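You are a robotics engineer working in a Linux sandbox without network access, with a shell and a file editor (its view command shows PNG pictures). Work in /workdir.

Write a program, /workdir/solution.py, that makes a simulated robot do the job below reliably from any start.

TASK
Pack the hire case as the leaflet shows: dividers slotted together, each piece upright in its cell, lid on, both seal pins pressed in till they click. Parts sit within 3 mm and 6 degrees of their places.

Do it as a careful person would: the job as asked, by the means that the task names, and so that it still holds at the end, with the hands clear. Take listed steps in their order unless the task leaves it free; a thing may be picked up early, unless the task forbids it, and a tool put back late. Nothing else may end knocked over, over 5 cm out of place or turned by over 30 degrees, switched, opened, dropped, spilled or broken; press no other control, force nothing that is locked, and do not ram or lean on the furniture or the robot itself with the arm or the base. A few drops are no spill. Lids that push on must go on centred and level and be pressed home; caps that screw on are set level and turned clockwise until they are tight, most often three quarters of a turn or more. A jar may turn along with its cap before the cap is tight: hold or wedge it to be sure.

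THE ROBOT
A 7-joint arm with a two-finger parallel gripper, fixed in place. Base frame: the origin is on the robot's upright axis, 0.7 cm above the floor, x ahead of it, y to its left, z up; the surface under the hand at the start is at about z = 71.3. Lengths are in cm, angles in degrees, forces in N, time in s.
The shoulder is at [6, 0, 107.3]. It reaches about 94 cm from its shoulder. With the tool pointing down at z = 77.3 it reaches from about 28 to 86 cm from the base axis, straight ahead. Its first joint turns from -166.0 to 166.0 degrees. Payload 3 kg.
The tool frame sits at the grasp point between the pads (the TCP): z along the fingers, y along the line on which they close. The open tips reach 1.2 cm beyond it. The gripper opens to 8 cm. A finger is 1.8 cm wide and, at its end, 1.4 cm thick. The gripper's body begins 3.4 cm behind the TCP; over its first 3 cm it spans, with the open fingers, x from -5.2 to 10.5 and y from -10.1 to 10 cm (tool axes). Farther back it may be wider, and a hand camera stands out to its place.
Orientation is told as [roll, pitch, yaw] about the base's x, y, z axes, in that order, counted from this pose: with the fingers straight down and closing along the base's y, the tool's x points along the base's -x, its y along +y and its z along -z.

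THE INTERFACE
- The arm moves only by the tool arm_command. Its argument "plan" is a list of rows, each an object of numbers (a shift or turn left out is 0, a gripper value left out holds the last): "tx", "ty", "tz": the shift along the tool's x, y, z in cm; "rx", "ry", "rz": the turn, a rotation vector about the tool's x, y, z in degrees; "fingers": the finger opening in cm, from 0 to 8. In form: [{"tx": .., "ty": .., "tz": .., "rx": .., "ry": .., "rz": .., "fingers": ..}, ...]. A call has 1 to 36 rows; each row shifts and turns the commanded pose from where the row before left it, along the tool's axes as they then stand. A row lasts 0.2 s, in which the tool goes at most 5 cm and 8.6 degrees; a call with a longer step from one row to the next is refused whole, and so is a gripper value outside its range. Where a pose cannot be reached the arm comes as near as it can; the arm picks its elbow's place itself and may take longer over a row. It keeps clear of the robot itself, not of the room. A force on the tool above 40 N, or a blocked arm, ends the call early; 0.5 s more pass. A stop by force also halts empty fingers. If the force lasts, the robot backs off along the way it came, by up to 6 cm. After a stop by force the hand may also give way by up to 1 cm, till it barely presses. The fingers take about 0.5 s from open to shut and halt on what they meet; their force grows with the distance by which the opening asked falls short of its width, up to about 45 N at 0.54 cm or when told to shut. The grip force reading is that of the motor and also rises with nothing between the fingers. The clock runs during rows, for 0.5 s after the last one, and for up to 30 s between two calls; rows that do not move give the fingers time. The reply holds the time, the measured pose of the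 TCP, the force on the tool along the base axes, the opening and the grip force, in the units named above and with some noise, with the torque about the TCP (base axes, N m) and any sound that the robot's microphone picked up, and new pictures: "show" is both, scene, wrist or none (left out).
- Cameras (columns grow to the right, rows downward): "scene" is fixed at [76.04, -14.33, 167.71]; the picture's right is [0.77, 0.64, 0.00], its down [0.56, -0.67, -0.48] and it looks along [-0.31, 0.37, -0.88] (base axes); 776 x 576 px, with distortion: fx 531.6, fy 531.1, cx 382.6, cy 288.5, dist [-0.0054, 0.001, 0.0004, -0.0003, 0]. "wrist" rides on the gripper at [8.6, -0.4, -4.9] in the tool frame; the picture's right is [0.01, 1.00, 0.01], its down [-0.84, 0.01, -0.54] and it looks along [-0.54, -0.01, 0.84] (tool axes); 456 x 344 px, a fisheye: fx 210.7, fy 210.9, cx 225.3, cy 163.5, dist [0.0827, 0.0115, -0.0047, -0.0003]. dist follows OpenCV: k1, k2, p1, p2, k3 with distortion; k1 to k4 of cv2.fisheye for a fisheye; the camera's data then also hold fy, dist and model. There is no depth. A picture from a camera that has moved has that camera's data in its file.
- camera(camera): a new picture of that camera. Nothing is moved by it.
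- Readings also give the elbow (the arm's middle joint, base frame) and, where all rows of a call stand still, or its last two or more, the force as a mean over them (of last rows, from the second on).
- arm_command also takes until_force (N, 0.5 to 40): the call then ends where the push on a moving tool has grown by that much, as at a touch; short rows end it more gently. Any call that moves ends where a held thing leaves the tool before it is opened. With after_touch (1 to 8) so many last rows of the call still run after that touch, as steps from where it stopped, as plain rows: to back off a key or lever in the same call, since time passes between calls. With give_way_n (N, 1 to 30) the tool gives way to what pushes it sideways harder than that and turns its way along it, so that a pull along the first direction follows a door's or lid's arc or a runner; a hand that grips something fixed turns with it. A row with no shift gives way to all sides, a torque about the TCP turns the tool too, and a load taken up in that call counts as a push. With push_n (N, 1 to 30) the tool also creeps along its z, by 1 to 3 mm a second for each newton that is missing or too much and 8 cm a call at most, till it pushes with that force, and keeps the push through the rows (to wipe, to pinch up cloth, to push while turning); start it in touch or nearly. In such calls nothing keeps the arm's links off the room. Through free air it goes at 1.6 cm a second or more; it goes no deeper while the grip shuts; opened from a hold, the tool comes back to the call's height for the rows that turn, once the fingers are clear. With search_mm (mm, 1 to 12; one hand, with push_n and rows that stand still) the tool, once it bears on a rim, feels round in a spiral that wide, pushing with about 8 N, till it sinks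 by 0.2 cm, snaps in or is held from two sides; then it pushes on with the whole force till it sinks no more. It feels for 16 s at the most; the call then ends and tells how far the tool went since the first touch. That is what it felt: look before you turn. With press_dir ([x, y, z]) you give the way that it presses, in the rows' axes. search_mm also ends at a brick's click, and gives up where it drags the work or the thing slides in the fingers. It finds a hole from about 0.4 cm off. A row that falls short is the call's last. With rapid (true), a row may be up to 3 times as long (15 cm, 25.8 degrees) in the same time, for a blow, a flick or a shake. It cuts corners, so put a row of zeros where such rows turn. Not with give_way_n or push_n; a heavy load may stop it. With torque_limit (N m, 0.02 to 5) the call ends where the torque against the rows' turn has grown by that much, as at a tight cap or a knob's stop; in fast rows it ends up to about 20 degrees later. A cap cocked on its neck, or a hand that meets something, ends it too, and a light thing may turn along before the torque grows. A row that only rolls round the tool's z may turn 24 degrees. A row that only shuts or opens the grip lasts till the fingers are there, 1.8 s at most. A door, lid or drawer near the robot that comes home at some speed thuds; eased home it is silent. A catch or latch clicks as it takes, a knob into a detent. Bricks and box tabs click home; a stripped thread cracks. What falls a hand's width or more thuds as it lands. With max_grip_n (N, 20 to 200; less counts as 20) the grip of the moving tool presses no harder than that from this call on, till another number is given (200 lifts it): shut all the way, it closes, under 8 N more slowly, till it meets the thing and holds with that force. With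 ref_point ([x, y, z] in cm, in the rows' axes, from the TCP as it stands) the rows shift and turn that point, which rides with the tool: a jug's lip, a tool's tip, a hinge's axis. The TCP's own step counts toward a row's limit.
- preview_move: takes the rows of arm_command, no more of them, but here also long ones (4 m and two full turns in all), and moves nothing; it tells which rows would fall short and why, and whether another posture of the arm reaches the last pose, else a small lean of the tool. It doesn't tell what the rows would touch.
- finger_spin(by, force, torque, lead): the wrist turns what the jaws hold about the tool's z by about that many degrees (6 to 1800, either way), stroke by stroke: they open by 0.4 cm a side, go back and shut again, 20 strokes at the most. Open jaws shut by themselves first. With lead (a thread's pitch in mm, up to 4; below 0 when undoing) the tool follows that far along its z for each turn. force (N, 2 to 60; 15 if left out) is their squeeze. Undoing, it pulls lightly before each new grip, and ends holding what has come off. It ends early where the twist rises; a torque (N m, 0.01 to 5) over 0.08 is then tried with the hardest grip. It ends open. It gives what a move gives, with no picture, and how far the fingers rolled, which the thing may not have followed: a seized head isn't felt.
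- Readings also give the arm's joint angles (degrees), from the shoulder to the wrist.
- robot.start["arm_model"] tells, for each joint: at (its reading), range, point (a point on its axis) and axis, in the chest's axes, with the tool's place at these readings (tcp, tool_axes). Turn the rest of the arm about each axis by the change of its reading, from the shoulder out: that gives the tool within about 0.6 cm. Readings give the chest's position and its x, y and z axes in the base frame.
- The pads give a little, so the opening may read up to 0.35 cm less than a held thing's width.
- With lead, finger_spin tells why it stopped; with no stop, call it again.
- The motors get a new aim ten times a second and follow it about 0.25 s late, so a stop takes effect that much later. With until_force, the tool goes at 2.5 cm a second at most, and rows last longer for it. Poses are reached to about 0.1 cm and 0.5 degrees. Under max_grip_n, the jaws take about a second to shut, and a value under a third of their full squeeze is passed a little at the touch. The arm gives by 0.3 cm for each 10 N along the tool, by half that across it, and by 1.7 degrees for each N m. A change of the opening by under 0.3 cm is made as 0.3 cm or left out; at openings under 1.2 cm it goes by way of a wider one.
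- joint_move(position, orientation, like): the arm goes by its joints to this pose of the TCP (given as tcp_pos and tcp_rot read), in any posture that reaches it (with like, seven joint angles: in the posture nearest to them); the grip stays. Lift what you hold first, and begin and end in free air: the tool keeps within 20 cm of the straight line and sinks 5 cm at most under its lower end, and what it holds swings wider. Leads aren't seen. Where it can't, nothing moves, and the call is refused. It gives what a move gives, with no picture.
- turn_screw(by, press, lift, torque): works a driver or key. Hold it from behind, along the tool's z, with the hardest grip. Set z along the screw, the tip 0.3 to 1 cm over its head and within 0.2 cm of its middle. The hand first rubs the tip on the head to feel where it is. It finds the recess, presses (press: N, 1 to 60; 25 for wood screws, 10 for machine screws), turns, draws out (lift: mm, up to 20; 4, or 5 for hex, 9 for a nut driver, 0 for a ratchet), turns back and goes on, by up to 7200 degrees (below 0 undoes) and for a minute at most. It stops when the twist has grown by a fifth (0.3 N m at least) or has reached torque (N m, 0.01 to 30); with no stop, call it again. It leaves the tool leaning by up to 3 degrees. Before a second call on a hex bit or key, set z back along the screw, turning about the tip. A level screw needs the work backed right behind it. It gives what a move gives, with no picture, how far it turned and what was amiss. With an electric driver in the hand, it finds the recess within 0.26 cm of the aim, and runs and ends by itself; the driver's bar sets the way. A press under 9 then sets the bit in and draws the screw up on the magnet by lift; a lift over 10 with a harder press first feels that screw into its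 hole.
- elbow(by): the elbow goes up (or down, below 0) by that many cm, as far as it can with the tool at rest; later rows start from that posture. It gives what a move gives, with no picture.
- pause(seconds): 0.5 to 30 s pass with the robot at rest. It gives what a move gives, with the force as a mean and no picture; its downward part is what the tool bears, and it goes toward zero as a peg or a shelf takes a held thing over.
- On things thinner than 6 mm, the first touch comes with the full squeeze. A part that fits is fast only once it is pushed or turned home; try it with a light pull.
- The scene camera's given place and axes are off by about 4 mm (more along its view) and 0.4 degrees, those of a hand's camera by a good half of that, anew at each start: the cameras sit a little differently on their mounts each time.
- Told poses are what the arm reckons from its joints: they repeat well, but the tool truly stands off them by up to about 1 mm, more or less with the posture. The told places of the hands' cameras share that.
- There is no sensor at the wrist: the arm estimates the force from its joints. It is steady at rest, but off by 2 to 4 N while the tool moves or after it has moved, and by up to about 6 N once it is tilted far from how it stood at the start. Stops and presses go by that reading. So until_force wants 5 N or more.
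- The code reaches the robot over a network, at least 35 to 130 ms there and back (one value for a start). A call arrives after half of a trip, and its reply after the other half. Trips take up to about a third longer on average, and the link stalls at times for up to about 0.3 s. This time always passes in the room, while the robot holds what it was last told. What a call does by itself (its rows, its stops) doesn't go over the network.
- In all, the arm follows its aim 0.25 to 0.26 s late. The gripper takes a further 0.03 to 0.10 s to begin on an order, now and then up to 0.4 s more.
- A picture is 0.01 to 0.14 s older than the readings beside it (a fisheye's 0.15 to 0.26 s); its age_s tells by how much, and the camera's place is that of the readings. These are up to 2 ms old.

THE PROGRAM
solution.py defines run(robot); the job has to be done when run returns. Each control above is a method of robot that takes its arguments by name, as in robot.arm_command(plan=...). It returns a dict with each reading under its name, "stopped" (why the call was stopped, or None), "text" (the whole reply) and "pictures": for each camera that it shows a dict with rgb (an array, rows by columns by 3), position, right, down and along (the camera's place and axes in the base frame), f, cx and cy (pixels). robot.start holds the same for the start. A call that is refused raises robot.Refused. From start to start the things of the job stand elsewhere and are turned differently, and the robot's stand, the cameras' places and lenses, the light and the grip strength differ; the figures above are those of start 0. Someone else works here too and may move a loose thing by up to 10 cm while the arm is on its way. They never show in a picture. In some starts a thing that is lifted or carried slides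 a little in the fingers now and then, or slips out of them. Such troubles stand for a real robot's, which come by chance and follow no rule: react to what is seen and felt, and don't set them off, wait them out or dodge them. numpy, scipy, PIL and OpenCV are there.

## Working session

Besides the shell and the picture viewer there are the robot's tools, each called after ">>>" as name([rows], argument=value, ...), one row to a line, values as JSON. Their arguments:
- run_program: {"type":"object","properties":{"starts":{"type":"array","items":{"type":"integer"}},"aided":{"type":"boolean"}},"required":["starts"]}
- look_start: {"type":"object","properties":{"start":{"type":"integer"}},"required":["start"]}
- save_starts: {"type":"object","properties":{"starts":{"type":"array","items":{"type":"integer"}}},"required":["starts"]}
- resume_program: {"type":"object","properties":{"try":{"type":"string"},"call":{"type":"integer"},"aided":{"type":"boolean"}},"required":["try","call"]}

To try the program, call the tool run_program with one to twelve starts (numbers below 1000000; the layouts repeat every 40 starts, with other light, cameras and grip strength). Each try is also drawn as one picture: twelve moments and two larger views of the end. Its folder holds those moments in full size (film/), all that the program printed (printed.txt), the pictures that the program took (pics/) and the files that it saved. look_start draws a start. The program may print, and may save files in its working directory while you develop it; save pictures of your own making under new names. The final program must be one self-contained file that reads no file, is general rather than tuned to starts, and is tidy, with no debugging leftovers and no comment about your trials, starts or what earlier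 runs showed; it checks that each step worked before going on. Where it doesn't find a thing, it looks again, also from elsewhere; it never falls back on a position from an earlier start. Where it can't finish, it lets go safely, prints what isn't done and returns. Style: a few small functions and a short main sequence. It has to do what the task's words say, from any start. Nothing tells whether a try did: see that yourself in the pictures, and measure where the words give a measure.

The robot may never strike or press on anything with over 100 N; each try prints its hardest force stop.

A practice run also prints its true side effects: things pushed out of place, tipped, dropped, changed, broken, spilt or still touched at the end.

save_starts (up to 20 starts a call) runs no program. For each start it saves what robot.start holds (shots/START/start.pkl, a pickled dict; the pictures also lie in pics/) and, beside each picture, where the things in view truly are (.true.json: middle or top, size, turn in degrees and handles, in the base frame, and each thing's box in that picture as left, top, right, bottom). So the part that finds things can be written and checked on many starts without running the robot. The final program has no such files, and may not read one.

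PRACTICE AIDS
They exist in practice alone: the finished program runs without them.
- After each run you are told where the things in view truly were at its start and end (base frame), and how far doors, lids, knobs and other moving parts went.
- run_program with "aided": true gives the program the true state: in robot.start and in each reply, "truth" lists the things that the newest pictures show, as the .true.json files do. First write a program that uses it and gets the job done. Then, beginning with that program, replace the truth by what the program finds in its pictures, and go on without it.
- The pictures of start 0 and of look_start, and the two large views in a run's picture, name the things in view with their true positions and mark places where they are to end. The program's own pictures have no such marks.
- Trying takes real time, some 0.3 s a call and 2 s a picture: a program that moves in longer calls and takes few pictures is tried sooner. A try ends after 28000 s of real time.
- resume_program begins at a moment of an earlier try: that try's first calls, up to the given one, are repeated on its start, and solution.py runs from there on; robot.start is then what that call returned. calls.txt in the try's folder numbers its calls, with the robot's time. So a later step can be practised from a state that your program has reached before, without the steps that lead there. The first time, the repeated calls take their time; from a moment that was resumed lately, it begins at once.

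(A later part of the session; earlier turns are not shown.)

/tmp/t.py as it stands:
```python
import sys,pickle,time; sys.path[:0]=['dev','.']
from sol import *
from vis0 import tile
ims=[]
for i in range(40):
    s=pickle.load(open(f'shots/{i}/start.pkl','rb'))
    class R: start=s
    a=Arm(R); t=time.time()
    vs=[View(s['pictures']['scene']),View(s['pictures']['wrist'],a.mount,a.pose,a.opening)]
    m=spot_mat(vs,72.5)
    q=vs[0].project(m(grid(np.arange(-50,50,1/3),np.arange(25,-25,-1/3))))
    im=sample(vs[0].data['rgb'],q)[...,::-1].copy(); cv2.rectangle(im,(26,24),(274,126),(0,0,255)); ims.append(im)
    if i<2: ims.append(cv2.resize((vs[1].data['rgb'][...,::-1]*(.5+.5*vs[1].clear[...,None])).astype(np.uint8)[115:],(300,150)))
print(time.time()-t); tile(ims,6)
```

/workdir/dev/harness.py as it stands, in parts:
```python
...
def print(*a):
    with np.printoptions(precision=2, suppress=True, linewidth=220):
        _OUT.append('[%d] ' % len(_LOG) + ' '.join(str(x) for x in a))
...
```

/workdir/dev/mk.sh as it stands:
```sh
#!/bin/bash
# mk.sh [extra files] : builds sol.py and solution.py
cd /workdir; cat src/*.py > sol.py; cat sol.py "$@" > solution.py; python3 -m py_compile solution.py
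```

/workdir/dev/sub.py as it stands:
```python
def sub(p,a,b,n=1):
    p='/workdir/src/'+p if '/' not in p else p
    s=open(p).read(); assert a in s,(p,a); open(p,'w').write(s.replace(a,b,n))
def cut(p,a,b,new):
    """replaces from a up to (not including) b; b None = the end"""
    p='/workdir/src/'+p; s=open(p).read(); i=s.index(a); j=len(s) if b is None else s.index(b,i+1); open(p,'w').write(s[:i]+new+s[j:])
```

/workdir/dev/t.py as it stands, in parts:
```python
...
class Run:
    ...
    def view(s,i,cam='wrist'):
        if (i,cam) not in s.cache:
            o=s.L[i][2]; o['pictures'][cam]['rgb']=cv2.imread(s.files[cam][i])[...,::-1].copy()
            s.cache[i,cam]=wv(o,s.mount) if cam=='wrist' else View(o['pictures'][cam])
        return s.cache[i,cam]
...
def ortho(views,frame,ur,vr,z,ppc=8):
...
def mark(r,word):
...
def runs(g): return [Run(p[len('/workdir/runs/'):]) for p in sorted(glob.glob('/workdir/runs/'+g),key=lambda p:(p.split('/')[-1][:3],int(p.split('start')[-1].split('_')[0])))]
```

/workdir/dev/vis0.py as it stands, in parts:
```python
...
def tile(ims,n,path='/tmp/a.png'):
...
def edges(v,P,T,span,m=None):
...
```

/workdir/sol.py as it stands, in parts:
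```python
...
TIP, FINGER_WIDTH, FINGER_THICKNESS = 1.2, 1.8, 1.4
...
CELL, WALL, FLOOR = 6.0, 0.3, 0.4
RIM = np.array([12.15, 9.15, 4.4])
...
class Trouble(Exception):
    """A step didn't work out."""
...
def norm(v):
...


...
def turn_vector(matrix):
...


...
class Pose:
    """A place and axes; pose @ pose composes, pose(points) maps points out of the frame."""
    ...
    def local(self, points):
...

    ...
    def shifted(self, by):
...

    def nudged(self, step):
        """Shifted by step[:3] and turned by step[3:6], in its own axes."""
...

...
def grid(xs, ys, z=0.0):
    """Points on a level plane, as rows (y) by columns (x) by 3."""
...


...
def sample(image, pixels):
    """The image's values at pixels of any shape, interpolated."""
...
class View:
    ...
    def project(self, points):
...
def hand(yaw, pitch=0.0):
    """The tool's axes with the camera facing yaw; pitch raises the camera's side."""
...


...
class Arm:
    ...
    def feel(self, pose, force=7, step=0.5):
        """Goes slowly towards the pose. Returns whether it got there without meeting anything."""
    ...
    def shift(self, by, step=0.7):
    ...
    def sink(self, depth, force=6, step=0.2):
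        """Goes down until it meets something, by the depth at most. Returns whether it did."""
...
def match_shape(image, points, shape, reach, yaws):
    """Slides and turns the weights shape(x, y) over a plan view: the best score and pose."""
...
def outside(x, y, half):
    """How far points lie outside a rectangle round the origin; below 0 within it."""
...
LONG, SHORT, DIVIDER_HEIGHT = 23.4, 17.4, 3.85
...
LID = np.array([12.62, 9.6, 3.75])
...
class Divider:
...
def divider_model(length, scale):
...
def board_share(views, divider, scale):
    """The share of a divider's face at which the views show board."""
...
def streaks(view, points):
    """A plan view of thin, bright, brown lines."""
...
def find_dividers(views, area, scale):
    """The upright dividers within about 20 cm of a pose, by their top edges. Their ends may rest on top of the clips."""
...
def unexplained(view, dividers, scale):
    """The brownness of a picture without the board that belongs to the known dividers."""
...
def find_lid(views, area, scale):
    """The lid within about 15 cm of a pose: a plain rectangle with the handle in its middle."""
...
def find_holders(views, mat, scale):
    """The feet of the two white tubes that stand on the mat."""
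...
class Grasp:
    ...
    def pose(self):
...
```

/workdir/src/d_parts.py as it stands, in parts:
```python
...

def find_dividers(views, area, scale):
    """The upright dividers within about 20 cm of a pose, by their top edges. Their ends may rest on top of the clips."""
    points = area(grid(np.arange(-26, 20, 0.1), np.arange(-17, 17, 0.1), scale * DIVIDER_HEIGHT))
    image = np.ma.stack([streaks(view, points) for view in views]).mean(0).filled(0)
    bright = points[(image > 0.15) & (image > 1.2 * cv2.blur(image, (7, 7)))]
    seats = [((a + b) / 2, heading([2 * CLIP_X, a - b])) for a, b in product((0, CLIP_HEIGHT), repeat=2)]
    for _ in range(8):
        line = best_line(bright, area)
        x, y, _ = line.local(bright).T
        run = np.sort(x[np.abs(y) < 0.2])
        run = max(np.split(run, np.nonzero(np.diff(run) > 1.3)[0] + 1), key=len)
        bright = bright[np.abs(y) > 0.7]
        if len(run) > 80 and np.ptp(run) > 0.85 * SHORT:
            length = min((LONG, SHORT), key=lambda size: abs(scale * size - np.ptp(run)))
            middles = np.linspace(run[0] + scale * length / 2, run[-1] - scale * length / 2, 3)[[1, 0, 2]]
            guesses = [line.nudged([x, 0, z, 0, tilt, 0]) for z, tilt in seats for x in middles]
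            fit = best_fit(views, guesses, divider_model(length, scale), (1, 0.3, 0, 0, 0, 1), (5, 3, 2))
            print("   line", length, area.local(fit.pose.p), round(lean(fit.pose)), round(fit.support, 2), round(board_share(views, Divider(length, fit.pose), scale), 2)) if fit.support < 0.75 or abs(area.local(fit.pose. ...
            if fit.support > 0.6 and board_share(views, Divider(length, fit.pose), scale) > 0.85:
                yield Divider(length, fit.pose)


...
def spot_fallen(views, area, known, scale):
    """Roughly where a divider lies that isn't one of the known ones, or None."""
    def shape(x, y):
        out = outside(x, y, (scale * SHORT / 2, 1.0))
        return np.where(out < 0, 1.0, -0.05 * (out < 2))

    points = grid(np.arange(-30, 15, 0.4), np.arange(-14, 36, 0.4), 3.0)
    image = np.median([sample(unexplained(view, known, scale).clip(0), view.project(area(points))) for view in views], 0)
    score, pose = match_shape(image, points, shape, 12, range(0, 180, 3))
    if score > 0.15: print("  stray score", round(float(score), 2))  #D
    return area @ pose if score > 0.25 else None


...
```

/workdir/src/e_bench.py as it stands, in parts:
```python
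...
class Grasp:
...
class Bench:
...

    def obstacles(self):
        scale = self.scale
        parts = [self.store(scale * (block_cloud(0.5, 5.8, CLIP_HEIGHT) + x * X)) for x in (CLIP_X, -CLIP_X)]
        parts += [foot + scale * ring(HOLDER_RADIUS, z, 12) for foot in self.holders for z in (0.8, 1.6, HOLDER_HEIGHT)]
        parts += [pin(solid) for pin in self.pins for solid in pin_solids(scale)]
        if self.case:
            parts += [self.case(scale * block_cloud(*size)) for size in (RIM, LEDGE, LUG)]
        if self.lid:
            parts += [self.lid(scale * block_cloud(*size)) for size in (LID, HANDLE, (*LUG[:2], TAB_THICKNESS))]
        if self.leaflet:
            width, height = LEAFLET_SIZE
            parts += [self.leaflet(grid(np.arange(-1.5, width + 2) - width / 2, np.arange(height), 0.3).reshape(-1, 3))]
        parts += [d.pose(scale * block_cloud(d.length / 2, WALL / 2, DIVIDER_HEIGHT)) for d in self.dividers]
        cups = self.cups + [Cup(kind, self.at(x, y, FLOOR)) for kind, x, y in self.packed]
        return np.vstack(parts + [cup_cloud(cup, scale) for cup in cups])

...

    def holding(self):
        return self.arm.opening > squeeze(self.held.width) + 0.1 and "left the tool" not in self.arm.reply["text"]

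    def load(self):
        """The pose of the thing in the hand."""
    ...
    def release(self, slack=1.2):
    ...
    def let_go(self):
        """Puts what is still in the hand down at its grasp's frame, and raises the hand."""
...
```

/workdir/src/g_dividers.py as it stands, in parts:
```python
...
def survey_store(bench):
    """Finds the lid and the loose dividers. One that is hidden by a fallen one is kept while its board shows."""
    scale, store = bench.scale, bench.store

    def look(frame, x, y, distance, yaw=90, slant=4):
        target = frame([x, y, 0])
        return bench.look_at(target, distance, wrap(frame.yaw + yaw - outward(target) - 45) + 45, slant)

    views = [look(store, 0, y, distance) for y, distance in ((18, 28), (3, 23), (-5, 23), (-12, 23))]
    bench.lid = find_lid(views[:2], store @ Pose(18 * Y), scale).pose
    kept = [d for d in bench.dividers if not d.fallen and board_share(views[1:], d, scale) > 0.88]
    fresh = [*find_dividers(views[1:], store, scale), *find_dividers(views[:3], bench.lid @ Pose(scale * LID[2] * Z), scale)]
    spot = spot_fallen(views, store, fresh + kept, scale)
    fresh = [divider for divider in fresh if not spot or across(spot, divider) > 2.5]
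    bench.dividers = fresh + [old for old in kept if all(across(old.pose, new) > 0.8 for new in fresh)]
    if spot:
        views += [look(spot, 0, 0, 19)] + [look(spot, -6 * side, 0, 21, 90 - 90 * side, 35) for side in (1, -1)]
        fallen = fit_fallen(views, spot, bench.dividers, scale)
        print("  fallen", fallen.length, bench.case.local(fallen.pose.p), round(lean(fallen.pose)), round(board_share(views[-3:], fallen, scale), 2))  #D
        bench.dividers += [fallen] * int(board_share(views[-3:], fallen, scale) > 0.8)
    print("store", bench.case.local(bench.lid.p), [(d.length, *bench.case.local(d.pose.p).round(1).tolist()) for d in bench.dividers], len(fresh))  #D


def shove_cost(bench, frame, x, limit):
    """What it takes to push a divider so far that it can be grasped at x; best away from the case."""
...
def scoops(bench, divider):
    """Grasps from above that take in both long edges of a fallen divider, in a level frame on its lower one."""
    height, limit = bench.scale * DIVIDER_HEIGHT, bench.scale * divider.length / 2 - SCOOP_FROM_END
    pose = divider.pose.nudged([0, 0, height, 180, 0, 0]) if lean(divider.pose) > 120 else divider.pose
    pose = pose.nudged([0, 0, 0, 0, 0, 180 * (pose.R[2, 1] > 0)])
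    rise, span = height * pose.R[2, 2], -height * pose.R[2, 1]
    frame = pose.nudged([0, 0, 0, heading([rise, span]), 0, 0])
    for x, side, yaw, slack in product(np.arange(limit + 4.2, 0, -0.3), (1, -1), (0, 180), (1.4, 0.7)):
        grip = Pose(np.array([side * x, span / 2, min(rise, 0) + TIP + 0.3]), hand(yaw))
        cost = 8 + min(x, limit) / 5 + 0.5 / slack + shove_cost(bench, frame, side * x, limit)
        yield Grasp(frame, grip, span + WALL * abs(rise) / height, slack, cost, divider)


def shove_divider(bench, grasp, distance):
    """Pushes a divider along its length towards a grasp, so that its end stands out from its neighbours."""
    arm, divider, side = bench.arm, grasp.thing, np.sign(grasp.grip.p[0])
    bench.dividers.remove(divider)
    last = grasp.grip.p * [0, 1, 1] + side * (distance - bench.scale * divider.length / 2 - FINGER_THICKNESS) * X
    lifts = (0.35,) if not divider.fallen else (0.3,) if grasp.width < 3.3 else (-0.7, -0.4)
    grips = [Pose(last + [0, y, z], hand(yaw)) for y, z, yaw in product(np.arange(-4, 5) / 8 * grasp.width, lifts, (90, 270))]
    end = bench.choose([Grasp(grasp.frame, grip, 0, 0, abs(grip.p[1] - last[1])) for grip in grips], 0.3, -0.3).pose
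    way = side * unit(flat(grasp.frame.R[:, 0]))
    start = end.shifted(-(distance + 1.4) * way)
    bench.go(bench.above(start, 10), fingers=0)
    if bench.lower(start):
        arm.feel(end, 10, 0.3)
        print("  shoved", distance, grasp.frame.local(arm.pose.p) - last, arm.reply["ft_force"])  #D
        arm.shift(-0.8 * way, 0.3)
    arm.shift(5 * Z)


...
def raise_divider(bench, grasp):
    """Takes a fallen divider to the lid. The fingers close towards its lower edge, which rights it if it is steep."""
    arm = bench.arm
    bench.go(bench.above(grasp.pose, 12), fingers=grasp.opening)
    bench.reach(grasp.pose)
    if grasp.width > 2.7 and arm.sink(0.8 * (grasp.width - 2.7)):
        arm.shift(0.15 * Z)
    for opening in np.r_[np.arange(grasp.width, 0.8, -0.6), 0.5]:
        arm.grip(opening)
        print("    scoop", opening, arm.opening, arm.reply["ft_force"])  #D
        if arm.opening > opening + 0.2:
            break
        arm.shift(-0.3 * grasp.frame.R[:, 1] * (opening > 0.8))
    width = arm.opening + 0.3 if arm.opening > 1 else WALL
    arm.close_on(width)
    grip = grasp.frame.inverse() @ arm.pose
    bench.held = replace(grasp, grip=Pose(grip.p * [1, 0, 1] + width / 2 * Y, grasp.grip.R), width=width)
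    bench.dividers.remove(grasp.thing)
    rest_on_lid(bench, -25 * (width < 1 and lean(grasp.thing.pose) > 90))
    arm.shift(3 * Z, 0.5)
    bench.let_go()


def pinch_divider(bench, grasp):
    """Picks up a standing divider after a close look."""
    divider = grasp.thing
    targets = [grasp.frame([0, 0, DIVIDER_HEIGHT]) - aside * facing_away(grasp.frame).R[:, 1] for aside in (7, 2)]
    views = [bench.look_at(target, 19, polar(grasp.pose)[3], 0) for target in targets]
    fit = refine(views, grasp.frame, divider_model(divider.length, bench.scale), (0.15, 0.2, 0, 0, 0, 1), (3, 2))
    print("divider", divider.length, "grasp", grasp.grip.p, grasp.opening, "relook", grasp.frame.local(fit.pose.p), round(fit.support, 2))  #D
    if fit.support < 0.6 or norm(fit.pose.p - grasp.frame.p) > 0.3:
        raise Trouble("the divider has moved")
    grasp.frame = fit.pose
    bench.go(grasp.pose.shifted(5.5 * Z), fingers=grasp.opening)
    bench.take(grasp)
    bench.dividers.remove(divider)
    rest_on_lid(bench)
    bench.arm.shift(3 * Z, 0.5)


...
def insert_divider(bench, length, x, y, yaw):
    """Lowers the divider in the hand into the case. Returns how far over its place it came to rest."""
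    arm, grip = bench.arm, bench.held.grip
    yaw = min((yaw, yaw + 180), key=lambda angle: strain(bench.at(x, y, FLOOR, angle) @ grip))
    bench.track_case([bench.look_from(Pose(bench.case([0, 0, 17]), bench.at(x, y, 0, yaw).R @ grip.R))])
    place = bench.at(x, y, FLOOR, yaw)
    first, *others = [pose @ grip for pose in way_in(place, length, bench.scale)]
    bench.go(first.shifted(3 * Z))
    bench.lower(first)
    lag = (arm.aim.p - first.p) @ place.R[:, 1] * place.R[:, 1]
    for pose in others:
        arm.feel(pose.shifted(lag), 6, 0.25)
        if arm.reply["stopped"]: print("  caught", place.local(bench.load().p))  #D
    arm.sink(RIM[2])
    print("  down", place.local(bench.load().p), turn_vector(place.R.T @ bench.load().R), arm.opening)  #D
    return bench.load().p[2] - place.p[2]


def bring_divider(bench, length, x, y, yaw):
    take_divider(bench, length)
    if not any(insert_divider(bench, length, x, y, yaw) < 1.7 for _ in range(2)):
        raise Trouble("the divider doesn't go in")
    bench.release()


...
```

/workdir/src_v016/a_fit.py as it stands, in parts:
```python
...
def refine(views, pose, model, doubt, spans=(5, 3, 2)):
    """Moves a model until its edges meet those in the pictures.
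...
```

```bash
cd /workdir && cat > /tmp/a.py <<'E'
exec(open('/workdir/dev/t.py').read())
sol.print=lambda *a:None
def scores(views, area, known, scale):
    def shape(x, y):
        out = outside(x, y, (scale * SHORT / 2, 1.0))
        return np.where(out < 0, 1.0, -0.05 * (out < 2))
    points = grid(np.arange(-30, 15, 0.4), np.arange(-14, 36, 0.4), 3.0)
    I=np.array([sample(unexplained(view, known, scale).clip(0), view.project(area(points))) for view in views])
    return [round(float(match_shape(np.float32(im), points, shape, 12, range(0, 180, 3))[0]),2) for im in (np.median(I,0),np.sort(I,0)[-2],np.median(I[1:],0),np.median(I[:3],0))]
for r in runs('018*')+runs('016*'):
    s=r.scale; store=r.case.nudged([-30*s,-14.2*s,0,0,0,0])
    sv=[j for j in r.idx if 'survey_store' in r.L[j][3]]
    groups=np.split(sv,np.nonzero(np.diff(sv)>3)[0]+1); mem=[]
    for g in groups:
        views=[r.view(j) for j in g[:4]]
        lid=find_lid(views[:2], store @ Pose(18 * Y), s).pose
        kept=[d for d in mem if board_share(views[1:],d,s)>.88]
        a=list(find_dividers(views[1:], store, s)); b=list(find_dividers(views[:3], lid @ Pose(s * LID[2] * Z), s))
        mem=a+b
        print(r.path[-11:],g[0],len(a),len(b),len(kept),scores(views,store,a+b+kept,s))
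E
python3 /tmp/a.py
```

```text
/018_start9 16 5 0 0 [0.0, 0.0, 0.0, 0.0]
/018_start9 34 4 0 4 [0.75, 0.79, 0.77, 0.77]
018_start13 16 5 0 0 [0.02, 0.03, 0.03, 0.03]
018_start13 42 4 0 4 [0.02, 0.04, 0.04, 0.04]
018_start13 60 2 0 3 [0.21, 0.42, 0.4, 0.42]
018_start17 16 5 0 0 [0.0, 0.0, 0.0, 0.0]
018_start17 42 4 0 4 [0.0, 0.0, 0.0, 0.0]
018_start17 68 3 0 3 [0.0, 0.0, 0.0, 0.0]
018_start17 94 2 0 2 [0.0, 0.0, 0.0, 0.0]
018_start17 112 0 0 1 [0.39, 0.78, 0.78, 0.49]
018_start17 137 0 0 0 [0.49, 0.74, 0.72, 0.74]
018_start18 16 5 0 0 [0.0, 0.0, 0.0, 0.0]
018_start18 42 4 0 4 [0.0, 0.0, 0.0, 0.0]
018_start18 68 3 0 3 [0.0, 0.0, 0.0, 0.0]
018_start18 108 2 0 2 [0.43, 0.71, 0.71, 0.64]
/016_start3 16 5 0 0 [0.01, 0.02, 0.02, 0.02]
/016_start3 118 1 0 0 [0.01, 0.02, 0.02, 0.02]
/016_start3 128 1 0 1 [0.01, 0.02, 0.02, 0.02]
/016_start3 166 0 0 0 [0.8, 0.79, 0.8, 0.79]
/016_start3 173 0 1 0 [0.8, 0.79, 0.8, 0.8]
/016_start8 16 5 1 0 [0.0, 0.0, 0.0, 0.0]
/016_start8 75 4 0 4 [0.0, 0.0, 0.0, 0.0]
/016_start8 82 4 0 4 [0.0, 0.0, 0.0, 0.0]
/016_start8 89 4 0 4 [0.0, 0.0, 0.0, 0.0]
/016_start8 96 4 0 4 [0.0, 0.0, 0.0, 0.0]
016_start10 16 5 0 0 [0.0, 0.0, 0.0, 0.0]
016_start10 27 5 0 4 [0.0, 0.0, 0.0, 0.0]
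016_start12 16 5 0 0 [0.0, 0.0, 0.0, 0.0]
016_start21 16 5 2 0 [0.0, 0.0, 0.0, 0.0]
016_start21 90 2 0 1 [0.0, 0.0, 0.0, 0.0]
016_start22 16 5 0 0 [0.08, 0.12, 0.12, 0.07]
016_start23 16 5 0 0 [0.0, 0.0, 0.0, 0.0]
016_start24 16 5 0 0 [0.0, 0.0, 0.0, 0.0]
016_start24 27 5 0 4 [0.0, 0.0, 0.0, 0.0]
016_start24 40 5 0 5 [0.0, 0.0, 0.0, 0.0]
016_start24 53 5 0 5 [0.0, 0.0, 0.0, 0.0]
016_start24 66 5 0 5 [0.0, 0.0, 0.0, 0.0]
016_start24 79 5 0 5 [0.0, 0.0, 0.0, 0.0]
016_start27 16 5 1 0 [0.06, 0.09, 0.09, 0.05]
016_start27 27 5 0 4 [0.06, 0.09, 0.09, 0.04]
016_start37 16 5 1 0 [0.08, 0.1, 0.1, 0.08]
016_start37 55 3 0 4 [0.22, 0.41, 0.29, 0.41]
016_start37 62 3 0 3 [0.82, 0.83, 0.84, 0.84]
016_start37 69 3 0 3 [0.82, 0.83, 0.84, 0.84]
016_start37 76 3 0 3 [0.82, 0.83, 0.84, 0.84]
```

```bash
cd /workdir && sed -n 1,80p src/a_fit.py; cat > /tmp/a.py <<'E'
exec(open('/workdir/dev/t.py').read())
r=Run('018_start18'); s=r.scale; store=r.case.nudged([-30*s,-14.2*s,0,0,0,0])
views=[r.view(j) for j in (108,109,110,111)]
lid=find_lid(views[:2], store @ Pose(18 * Y), s).pose; area=lid @ Pose(s * LID[2] * Z)
print(r.case.local(lid.p),lid.yaw-r.case.yaw)
points = area(grid(np.arange(-14, 14, 0.1), np.arange(-10, 10, 0.1), s * DIVIDER_HEIGHT))
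ims=[]
for v in views[:3]: ims.append(cv2.resize(sample(v.data['rgb'],v.project(points))[...,::-1],None,fx=2,fy=2))
for v in views[:3]: ims.append(cv2.resize(np.uint8(255*streaks(v,points).filled(0))[...,None].repeat(3,2),None,fx=2,fy=2))
tile(ims,3)
g=r.case.nudged([-27.94,-2.69,3.6,0,0,0])
for V in (views[:3],views[:2],[r.view(112)]):
    f=refine(V,g,divider_model(SHORT,s),(1,.3,0,0,0,3)); print(r.case.local(f.pose.p),f.support,board_share(V,Divider(SHORT,f.pose),s))
E
python3 /tmp/a.py
```

```text
# ---------------------------------------------------------------- fitting models to pictures
# An edge is a pair of close points, directed so that the thing lies to its left.

GREEN = np.array([-0.4, 1.0, -0.6], np.float32)
RED = np.array([1.0, -1.0, 0.0], np.float32)
BLUE = np.array([-0.5, -0.5, 1.0], np.float32)
ORANGE = np.array([1.0, -0.5, -0.5], np.float32)
LIGHT = np.full(3, 1 / 3, np.float32)
TAN = LIGHT / 2 + ORANGE


def more(colour):
    """The contrast of a thing that has more of this colour than what is beside it."""
    return lambda steps, zoom: steps @ colour


def differs(steps, zoom):
    """The contrast of a thing of any colour."""
    return norm(steps) / np.sqrt(3)


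def stripe(colour, width):
    """The contrast of a narrow face whose middle runs along the edge."""
    def contrast(steps, zoom):
        rise, half = steps @ colour, round(2 * np.clip(width * zoom, 2, 8))
        return np.sqrt(np.roll(rise, half, 1).clip(0) * np.roll(-rise, -half, 1).clip(0))
    return contrast


def edges_along(corners, spacing):
    """Edges at even distances along a chain of points."""
    corners = np.asarray(corners, float)
    way = np.r_[0, np.cumsum(norm(np.diff(corners, axis=0)))]
    count = max(round(way[-1] / spacing), 1)
    at = (np.arange(count)[:, None] + [0.5, 0.52]) * way[-1] / count
    return np.stack([np.interp(at, way, column) for column in corners.T], -1)


def ring(radius, z=0.0, count=36):
    angles = np.linspace(0, 2 * np.pi, count + 1)
    return np.c_[radius * np.cos(angles), radius * np.sin(angles), np.full(count + 1, z)]


def rectangle(x, y, z):
    return np.array([[x, -y, z], [x, y, z], [-x, y, z], [-x, -y, z], [x, -y, z]])


def both_ends(edges):
    return np.vstack([edges, edges * [-1, -1, 1]])


def silhouette(view, pose, solids, spacing):
    """The edges round the picture of a thing that is made of convex solids."""
    hulls = [solid[cv2.convexHull(np.float32(view.project(pose(solid))), None, True, False)[:, 0]]
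             for solid in solids]
    parts = [unhidden(view, pose, edges_along(np.vstack([hull, hull[:1]]), spacing),
                      [pose(other) for other in hulls if other is not hull]) for hull in hulls]
    return np.vstack(parts)


def unhidden(view, pose, edges, solids):
    """Those of a thing's edges that the solids don't cover."""
    mask = np.ones_like(view.clear)
    for solid in solids:
        view.blot(mask, solid)
    return edges[sample(mask, view.project(pose(edges[:, 0]))) > 0.99]


def edge_pixels(view, edges):
    """Where edges appear, and their normals towards the thing."""
    ends = view.project(edges)
    along = unit(ends[..., 1, :] - ends[..., 0, :])
    return ends[..., 0, :], along[..., ::-1] * [1, -1]


def find_edges(view, edges, contrast, span):
    """The best step in colour within span pixels of each edge: pixels, normals and strengths."""
    pixels, normals = edge_pixels(view, edges)
[-27.989   2.552  -0.072] 180.0793460446766
[-28.142  -2.637   3.6  ] 1.0 0.9318181818181818
[-28.127  -2.64    3.6  ] 1.0 0.9236111111111112
[-28.135  -2.695   3.6  ] 0.925 0.797752808988764
```

View /tmp/a.png

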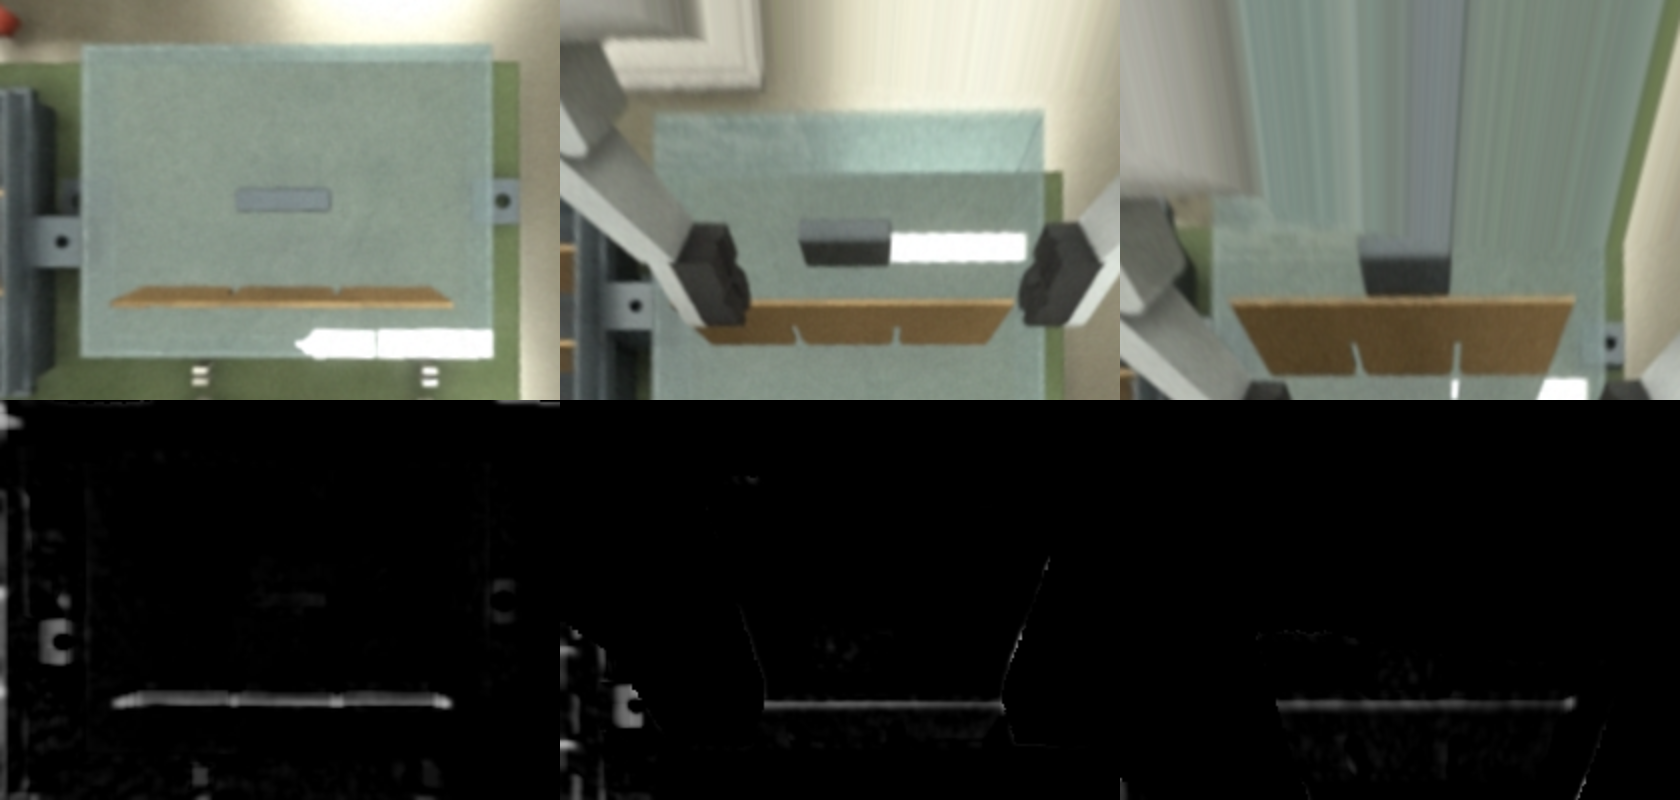

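```bash
cd /workdir && cat > /tmp/e.py <<'E'
exec(open('/workdir/dev/sub.py').read())
sub('d_parts.py','''def find_dividers(views, area, scale):
    """The upright dividers within about 20 cm of a pose, by their top edges. Their ends may rest on top of the clips."""
    points = area(grid(np.arange(-26, 20, 0.1), np.arange(-17, 17, 0.1), scale * DIVIDER_HEIGHT))''','''def find_dividers(views, area, xs, ys, scale):
    """The upright dividers in a range round a pose, by their top edges. Their ends may rest on top of the clips."""
    points = area(grid(np.arange(*xs, 0.1), np.arange(*ys, 0.1), scale * DIVIDER_HEIGHT))''')
sub('d_parts.py','''    image = np.median([sample(unexplained(view, known, scale).clip(0), view.project(area(points))) for view in views], 0)
    score, pose = match_shape(image, points''','''    images = [sample(unexplained(view, known, scale).clip(0), view.project(area(points))) for view in views]
    score, pose = match_shape(np.sort(images, 0)[-2], points''')
sub('g_dividers.py','''    fresh = [*find_dividers(views[1:], store, scale), *find_dividers(views[:3], bench.lid @ Pose(scale * LID[2] * Z), scale)]
''','''    fresh = [*find_dividers(views[1:], store, (-26, 20), (-17, 17), scale),
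             *find_dividers(views[:3], bench.lid @ Pose(scale * LID[2] * Z), (-15, 15), (-10, 10), scale)]
''')
sub('g_dividers.py','''    for x, side, yaw, slack in product(np.arange(limit + 4.2, 0, -0.3), (1, -1), (0, 180), (1.4, 0.7)):
        grip = Pose(np.array([side * x, span / 2, min(rise, 0) + TIP + 0.3]), hand(yaw))
        cost = 8 + min(x, limit) / 5 + 0.5 / slack + shove_cost(bench, frame, side * x, limit)
        yield Grasp(frame, grip, span + WALL * abs(rise) / height, slack, cost, divider)
''','''    others = frame.local(bench.obstacles(but=divider))
    taken_in = others[(np.abs(others[:, 1] - span / 2) < span / 2 + 0.7) & (others[:, 2] > min(rise, 0) + 0.4), 0]
    for x, side, yaw, slack in product(np.arange(limit + 4.2, 0, -0.3), (1, -1), (0, 180), (1.4, 0.7)):
        grip = Pose(np.array([side * x, span / 2, min(rise, 0) + TIP + 0.3]), hand(yaw))
        cost = 8 + min(x, limit) / 5 + 0.5 / slack + shove_cost(bench, frame, side * x, limit)
        if np.all(np.abs(taken_in - side * x) > FINGER_WIDTH / 2 + 0.3):
            yield Grasp(frame, grip, span + WALL * abs(rise) / height, slack, cost, divider)
''')
sub('g_dividers.py','arm.feel(end, 10, 0.3)','arm.feel(end, 8, 0.3)')
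sub('g_dividers.py','''    arm.shift(3 * Z, 0.5)
    bench.let_go()''','''    bench.lift()
    bench.let_go()''')
sub('g_dividers.py','''    bench.arm.shift(3 * Z, 0.5)
''','''    bench.lift()
''')
sub('g_dividers.py','''    """Lowers the divider in the hand into the case. Returns how far over its place it came to rest."""''','''    """Lowers the divider in the hand into the case. Returns whether it came to rest with its slots engaged."""''')
cut('g_dividers.py','''    arm.sink(RIM[2])
''','def bring_divider','''    for along in (0.1, -0.2, 0.3, -0.4, 0.2):
        arm.sink(RIM[2])
        print("  down", place.local(bench.load().p), turn_vector(place.R.T @ bench.load().R), arm.opening)  #D
        if place.local(bench.load().p)[2] < 1.5:
            return True
        arm.shift(0.5 * Z + along * place.R[:, 0], 0.25)
    return False


''')
sub('g_dividers.py','insert_divider(bench, length, x, y, yaw) < 1.7 for','insert_divider(bench, length, x, y, yaw) for')
sub('e_bench.py','''    def obstacles(self):''','''    def obstacles(self, but=None):''')
sub('e_bench.py','''DIVIDER_HEIGHT)) for d in self.dividers]''','''DIVIDER_HEIGHT))
                  for d in self.dividers if d is not but]''')
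sub('e_bench.py','''    def holding(self):''','''    def lift(self):
        """Raises what was taken, but lets go of it where it is caught on something."""
        if not self.arm.feel(self.arm.aim.shifted(3 * Z), 8):
            self.release(self.held.slack)
            raise Trouble("a part is caught")

    def holding(self):''')
E
python3 /tmp/e.py; grep -h -A1 "] divider 17.4" runs/01[56]_start*/out.txt | grep down | awk '{print $3,$4,$5,$6}' | tr '\n' ';'
```

```text
[-0.07 0.07 -0.04] [-0.;[-0.05 -0. -0.04] [;[-0.01 -0.02 -0.02] [-0.1;[-0.01 -0.1 -0.02] [-0.1;[ 0.12 -0.01 -0.02];[ 0.01 -0.06 -0.;[-0.04 -0.02 -0.03] [-0.2;[-0.1 -0. 1.52] [-0.2;[-0.03 -0.02 -0.03] [0.1;[ 0.03 -0.04 -0.05];[-0.01 -0.02 -0.01] [0.1;[-0.02 -0.02 -0.02] [0.1;[ 0.01 -0.01 -0.05];[-0.07 -0.05 -0.02] [;[-0.12 -0.02 0.18] [0.2;[-0.12 0.04 -0.01] [;[-0.09 -0.03 -0.03] [;[-0.04 -0.06 -0.05] [;[-0.04 0.06 -0.03] [;[-0.05 -0.02 -0.03] [-0.1;[-0.02 -0.01 -0.02] [-0.2;[-0.02 -0.04 -0.01] [0.1;[ 0. 0.01 -0.02];[ 0.01 -0.1 -0.;[-0.05 -0.07 0.02] [0.1;[ 0.02 0.04 -0.01];[-0.03 0. 0.02] [;[-0.05 -0.1 -0. ];[-0.09 0. 0.03] [;[-0.06 -0.04 -0.04] [-0.;[-0.01 -0.06 -0. ];[ 0.03 -0.07 -0.02];[-0.02 -0.01 1.92] [-0.2;
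```

```bash
cd /workdir && dev/mk.sh dev/harness.py; cat dev/x3.py | tail -32; grep -H LYING runs/017*/out.txt; cat > /tmp/a.py <<'E'
exec(open('/workdir/dev/t.py').read())
sol.print=lambda *a:None
for r in runs('015*')+runs('016*'):
    js=[j for j in r.idx if 'search_pin' in r.L[j][3] and 'examine' not in r.L[j][3]]
    if not js: continue
    s=r.scale; mat=r.case.nudged([-2.45*s,-4.32*s,0,0,0,0])
    print(r.path[-11:],round(s,3),sorted([(mat.local(f)[:2]/s).round(2).tolist() for f in find_holders([r.view(js[0])],mat,s)]))
E
python3 /tmp/a.py
```

```text
def run(robot):
    bench = Bench(robot); arm = bench.arm
    rng = np.random.default_rng(int(abs(robot.start["tcp_pos"][0]) * 1000))
    study_case(bench)
    k = int(rng.integers(5))
    for place in DIVIDER_PLACES[:k]:
        persist(bench, bring_divider, lambda *a: True, *place)
    take_divider(bench, DIVIDER_PLACES[k][0])
    h = rng.uniform(2, 8)
    arm.follow(straight(arm.aim, arm.aim.shifted((h - 3) * Z).nudged([0, rng.normal() * .2, 0, rng.normal() * 2, rng.normal() * 2, rng.normal() * 1]), 1))
    arm.grip(3); bench.held = None; print("DROP", k, h)
    bench.let_go()
    for y in (-7, -11, -15, -19, -26):
        bench.look_at(bench.at(STORE_X, y).p, 23)
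    for x, yaw in ((-36, 0), (-24, 180)):
        p = bench.at(x, -14).p
        bench.look_at(p, 22, wrap(bench.case.yaw + yaw - outward(p) - 45) + 45, 35)
    print("STRAY DONE")
    survey_cups(bench)
    for kind in (VOTIVE, SHOT, POT):
        try:
            take_cup(bench, kind)
            arm.shift(2 * Z)
            arm.feel(Pose(arm.aim.p, arm.aim.R @ turn(48 * Y)), step=1)
            arm.grip(8); bench.held = None
        except Trouble as t:
            print("TROUBLE", t)
        bench.let_go()
    print("LYING")
    survey_cups(bench)
runs/017_start1/out.txt:[112] LYING
runs/017_start13/out.txt:[88] LYING
runs/017_start15/out.txt:[98] LYING
runs/017_start16/out.txt:[84] LYING
runs/017_start17/out.txt:[131] LYING
runs/017_start18/out.txt:[131] LYING
runs/017_start2/out.txt:[112] LYING
runs/017_start20/out.txt:[139] LYING
runs/017_start25/out.txt:[93] LYING
runs/017_start7/out.txt:[79] LYING
runs/017_start9/out.txt:[84] LYING
/015_start4 0.973 [[-3.29, -12.12], [3.39, -12.12]]
/015_start5 1.003 [[-19.54, -6.38], [-3.39, -12.07]]
015_start19 1.026 [[-3.51, -12.09], [3.22, -12.09]]
016_start10 1.034 [[-3.39, -12.09], [3.29, -12.09]]
016_start12 1.012 [[-3.36, -12.15], [3.36, -12.05]]
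016_start21 1.006 [[-3.48, -12.13], [3.28, -12.13]]
016_start23 0.976 [[-3.38, -12.09], [3.38, -12.09]]
016_start27 0.977 [[-3.38, -12.08], [3.38, -12.08]]
```

```bash
cd /workdir && cat > /tmp/a.py <<'E'
exec(open('/workdir/dev/t.py').read())
ims=[]
for r in runs('017*')[:6]:
    i=mark(r,'LYING')
    if not i: continue
    V=[r.view(j) for j in r.idx if j>=i][:6]
    im=ortho(V,r.case,(-24,54),(-29,26),2.2,8); cv2.putText(im,str(r.k),(4,18),0,.6,(0,255,255),2)
    seen=[]
    for l in r.L[i:]:
        for t in l[2].get('truth') or []:
            c=r.case.local(np.array(t['centre']))
            if ('glass' in t['name'] or 'pot' in t['name']) and not any(norm(c-u)<1 for u in seen):
                seen.append(c)
                if t['size'][2]<5.2: print(r.k,t['name'],c.round(1),t['size'],{k:v for k,v in t.items() if k not in('name','centre','size','box')})
    ims.append(im)
tile(ims,3)
E
python3 /tmp/a.py | cut -c1-200
```

```text
(no output)
```

View /tmp/a.png

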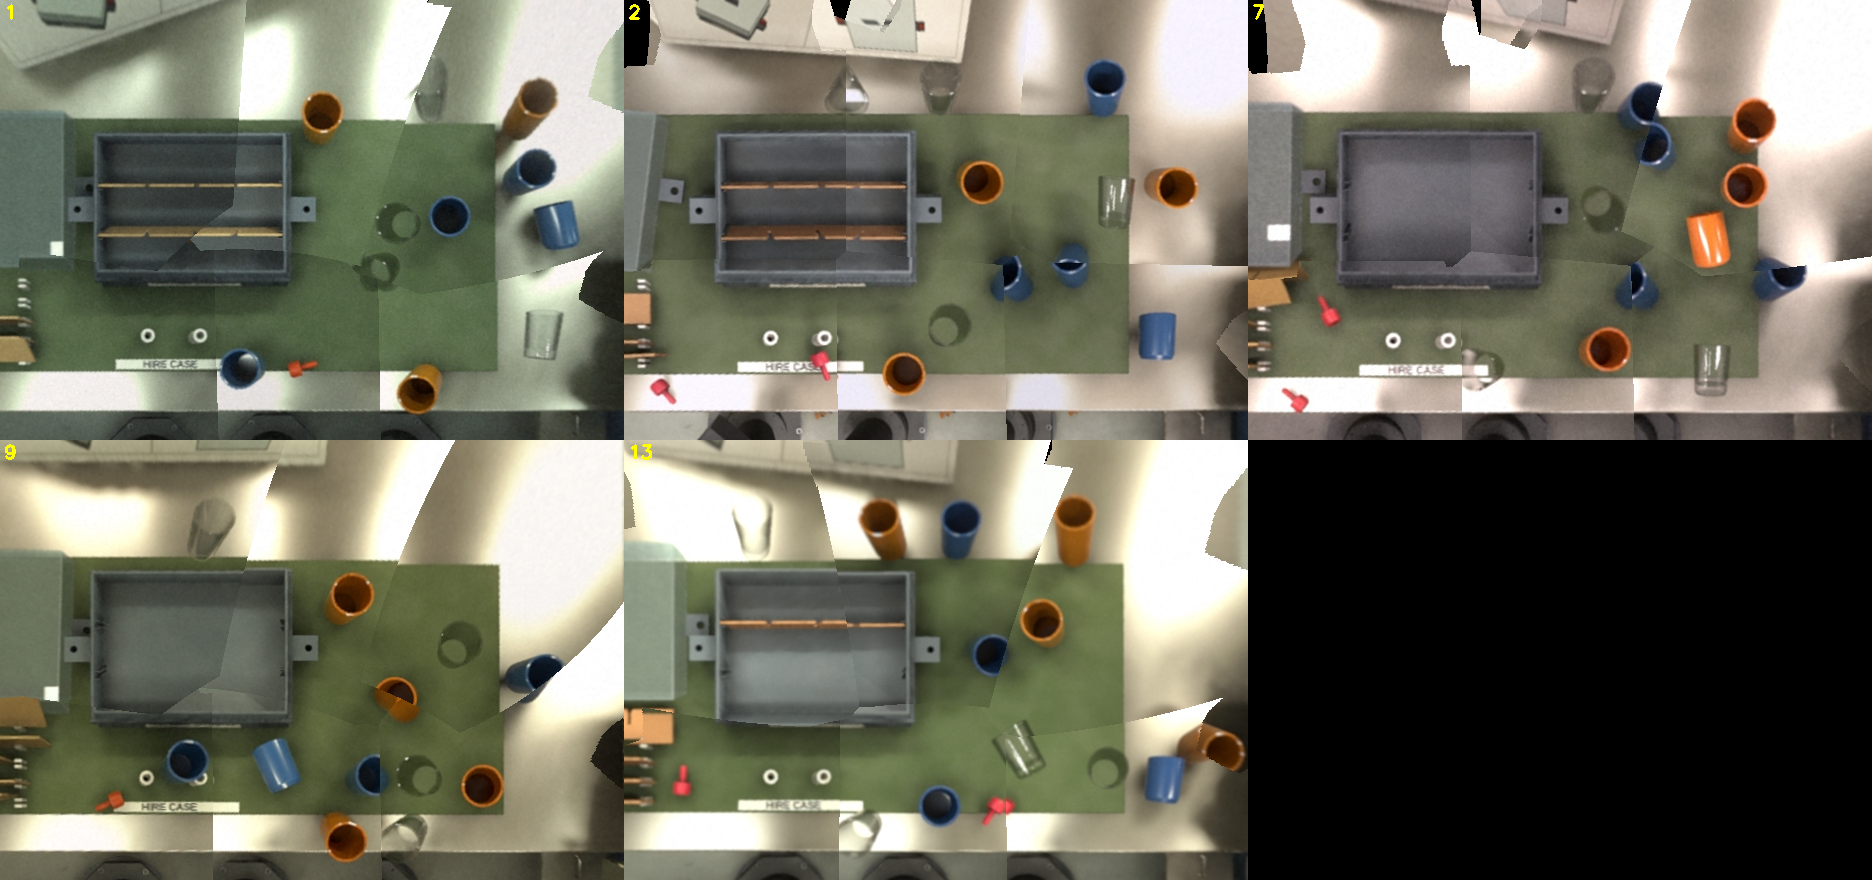

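```bash
cd /workdir && cat > /tmp/a.py <<'E'
import glob,re
for f in sorted(glob.glob('/workdir/runs/01[567]_*/out.txt')):
    lying=False
    for l in open(f):
        if 'LYING' in l: lying=True
        if '] cups' in l:
            L=eval(l.split('cups ')[1])
            print(f[-21:-8],'L' if lying else ' ',' | '.join(k+' '+' '.join('%d'%(100*c[4])+('/%d'%c[3] if c[3]>12 else '') for c in L if c[0]==k) for k in ('vo','sa','sh')))
E
python3 /tmp/a.py
```

```text
s/015_start19   vo 74 69 64 63 | sa 72 70 59 56 | sh 59 51 49 38 30
s/015_start19   vo  | sa 69 68 59 56 | sh 56 28 28
s/015_start22   vo 71 69 67 59 | sa 72 66 56 52 28 | sh 53 49 47 39
s/015_start22   vo 59 | sa 75 67 62 48 | sh 57 49 43 40
s/015_start22   vo 60 | sa 73 67 60 49 | sh 56 50 40 40
s/015_start22   vo 57 | sa 74 67 61 47 | sh 56 48 43 41
s/015_start22   vo 59 | sa 73 68 60 48 | sh 57 46 44 43
ns/015_start4   vo 71 67 63 63 | sa 78 74 66 57 | sh 62 59 59 48 32
ns/015_start5   vo 73 64 63 54 | sa 76 72 67 64 | sh 50 49 47 46
ns/015_start5   vo 52 | sa 75 75 69 66 | sh 50 49 47 47
ns/015_start5   vo  | sa 76 70 63 | sh 
ns/015_start6   vo 74 73 70 68 | sa 80 72 69 64/16 | sh 56 56 54 43
ns/015_start6   vo 77 74 72 64 | sa 80 73 68 64/16 | sh 56 56 56 41
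ns/015_start6   vo  | sa 81 28 | sh 
ns/015_start6   vo  | sa 80 | sh 
ns/015_start6   vo  | sa  | sh 
ns/015_start6   vo  | sa  | sh 
ns/015_start6   vo  | sa  | sh 28
ns/015_start6   vo  | sa  | sh 
ns/015_start6   vo  | sa  | sh 
s/016_start10   vo 77 71 68 66 | sa 77 69 67 64/15 | sh 62 52 48 47
s/016_start12   vo 72 71 70 66 | sa 76 75 71 69 | sh 57 55 51 43/13
s/016_start12   vo  | sa 79 71 70 70 | sh 46/13
s/016_start21   vo 74 60 57 53 | sa 72 71 66 59 | sh 55 53 48 44
s/016_start21   vo 63 59 57 | sa 73 73 69 67 | sh 55 53 52 46
s/016_start22   vo 72 69 67 57 | sa 73 65 55 53 | sh 52 49 47 40
s/016_start22   vo 57 | sa 71 65 56 56 | sh 56 49 47 42
s/016_start22   vo 59 | sa 73 65 56 55 | sh 56 49 45 39
s/016_start22   vo 57 | sa 71 66 56 54 | sh 57 50 46 41
s/016_start22   vo 59 | sa 73 67 56 54 | sh 56 47 47 43
s/016_start23   vo 74 68 64 61 | sa 83 73 69 68 | sh 55 54 53 48 28
s/016_start27   vo 73 72 63 50 | sa 68 66 56 53 | sh 54 48 46 38 31
s/016_start27   vo  | sa 73 68 56 52 | sh 53 48 34 34
s/016_start27   vo  | sa 74 65 56 51 | sh 41 36
s/016_start27   vo  | sa 70 65 53 53 | sh 36 33
ns/017_start1   vo 61 60 59 45 | sa 70 63 55 51 | sh 56 55 55 38 33 32 30 30
ns/017_start1 L vo 64 59 43 | sa 77 66 51 | sh 56 55 37 35 32 28
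s/017_start13   vo 69 54 51 51 | sa 71 68 55 54 | sh 55 42 41 37 28
s/017_start13 L vo 61 60 56 55 | sa 68 66 54 | sh 48 40 39
s/017_start15   vo 74 65 62 59 | sa 68 62/17 59 56/14 | sh 52 52 45 42 30
s/017_start15 L vo 73 64 62 | sa 70 62/17 56/14 56 | sh 53 46 41
s/017_start16   vo 77 73 59 56 | sa 77 55 44 38 | sh 56 45 40 37 32 28
s/017_start16 L vo 75 63 56 | sa 75 56 44 38 | sh 54 43 43 35 34 33 28
s/017_start17   vo 71 71 69 68 | sa 75 74 72 67 | sh 54 52 49 40
s/017_start17 L vo 73 73 72 | sa 72 70 65 28 | sh 54 51 39
s/017_start18   vo 73 66 66 56/13 | sa 80 75 68 54/17 | sh 52 52 51 50
s/017_start18 L vo 72 65 55 | sa 80 69 53/17 30 | sh 53 53 51
ns/017_start2   vo 72 70 68 57 | sa 83 70 61 57 | sh 56 48 45 43 30
ns/017_start2 L vo 74 67 59 | sa 78 70 64 | sh 56 47 44 31
s/017_start20   vo 76 68 64 62 | sa 78 74 68 65/16 | sh 55 53 52 37 28
s/017_start20 L vo 76 68 64 62 | sa 82 75 69 66/16 | sh 55 53 53 36 28
s/017_start25   vo 74 70 68 62 | sa 77 71 71 64 | sh 53 52 51 47 34 28
s/017_start25 L vo 70 70 63 | sa 77 73 65 | sh 51 49 48 32
ns/017_start7   vo 74 70 65 57 | sa 79 72 59 55 28 | sh 51 51 46 43 28
ns/017_start7 L vo 72 66 59 | sa 78 72 60 53 | sh 52 52 39
ns/017_start9   vo 76 71 70 66 | sa 80 78 71 50 | sh 63 55 46 42 31 28
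ns/017_start9 L vo 73 71 68 65 | sa 79 71 46 | sh 67 55 43 42
```

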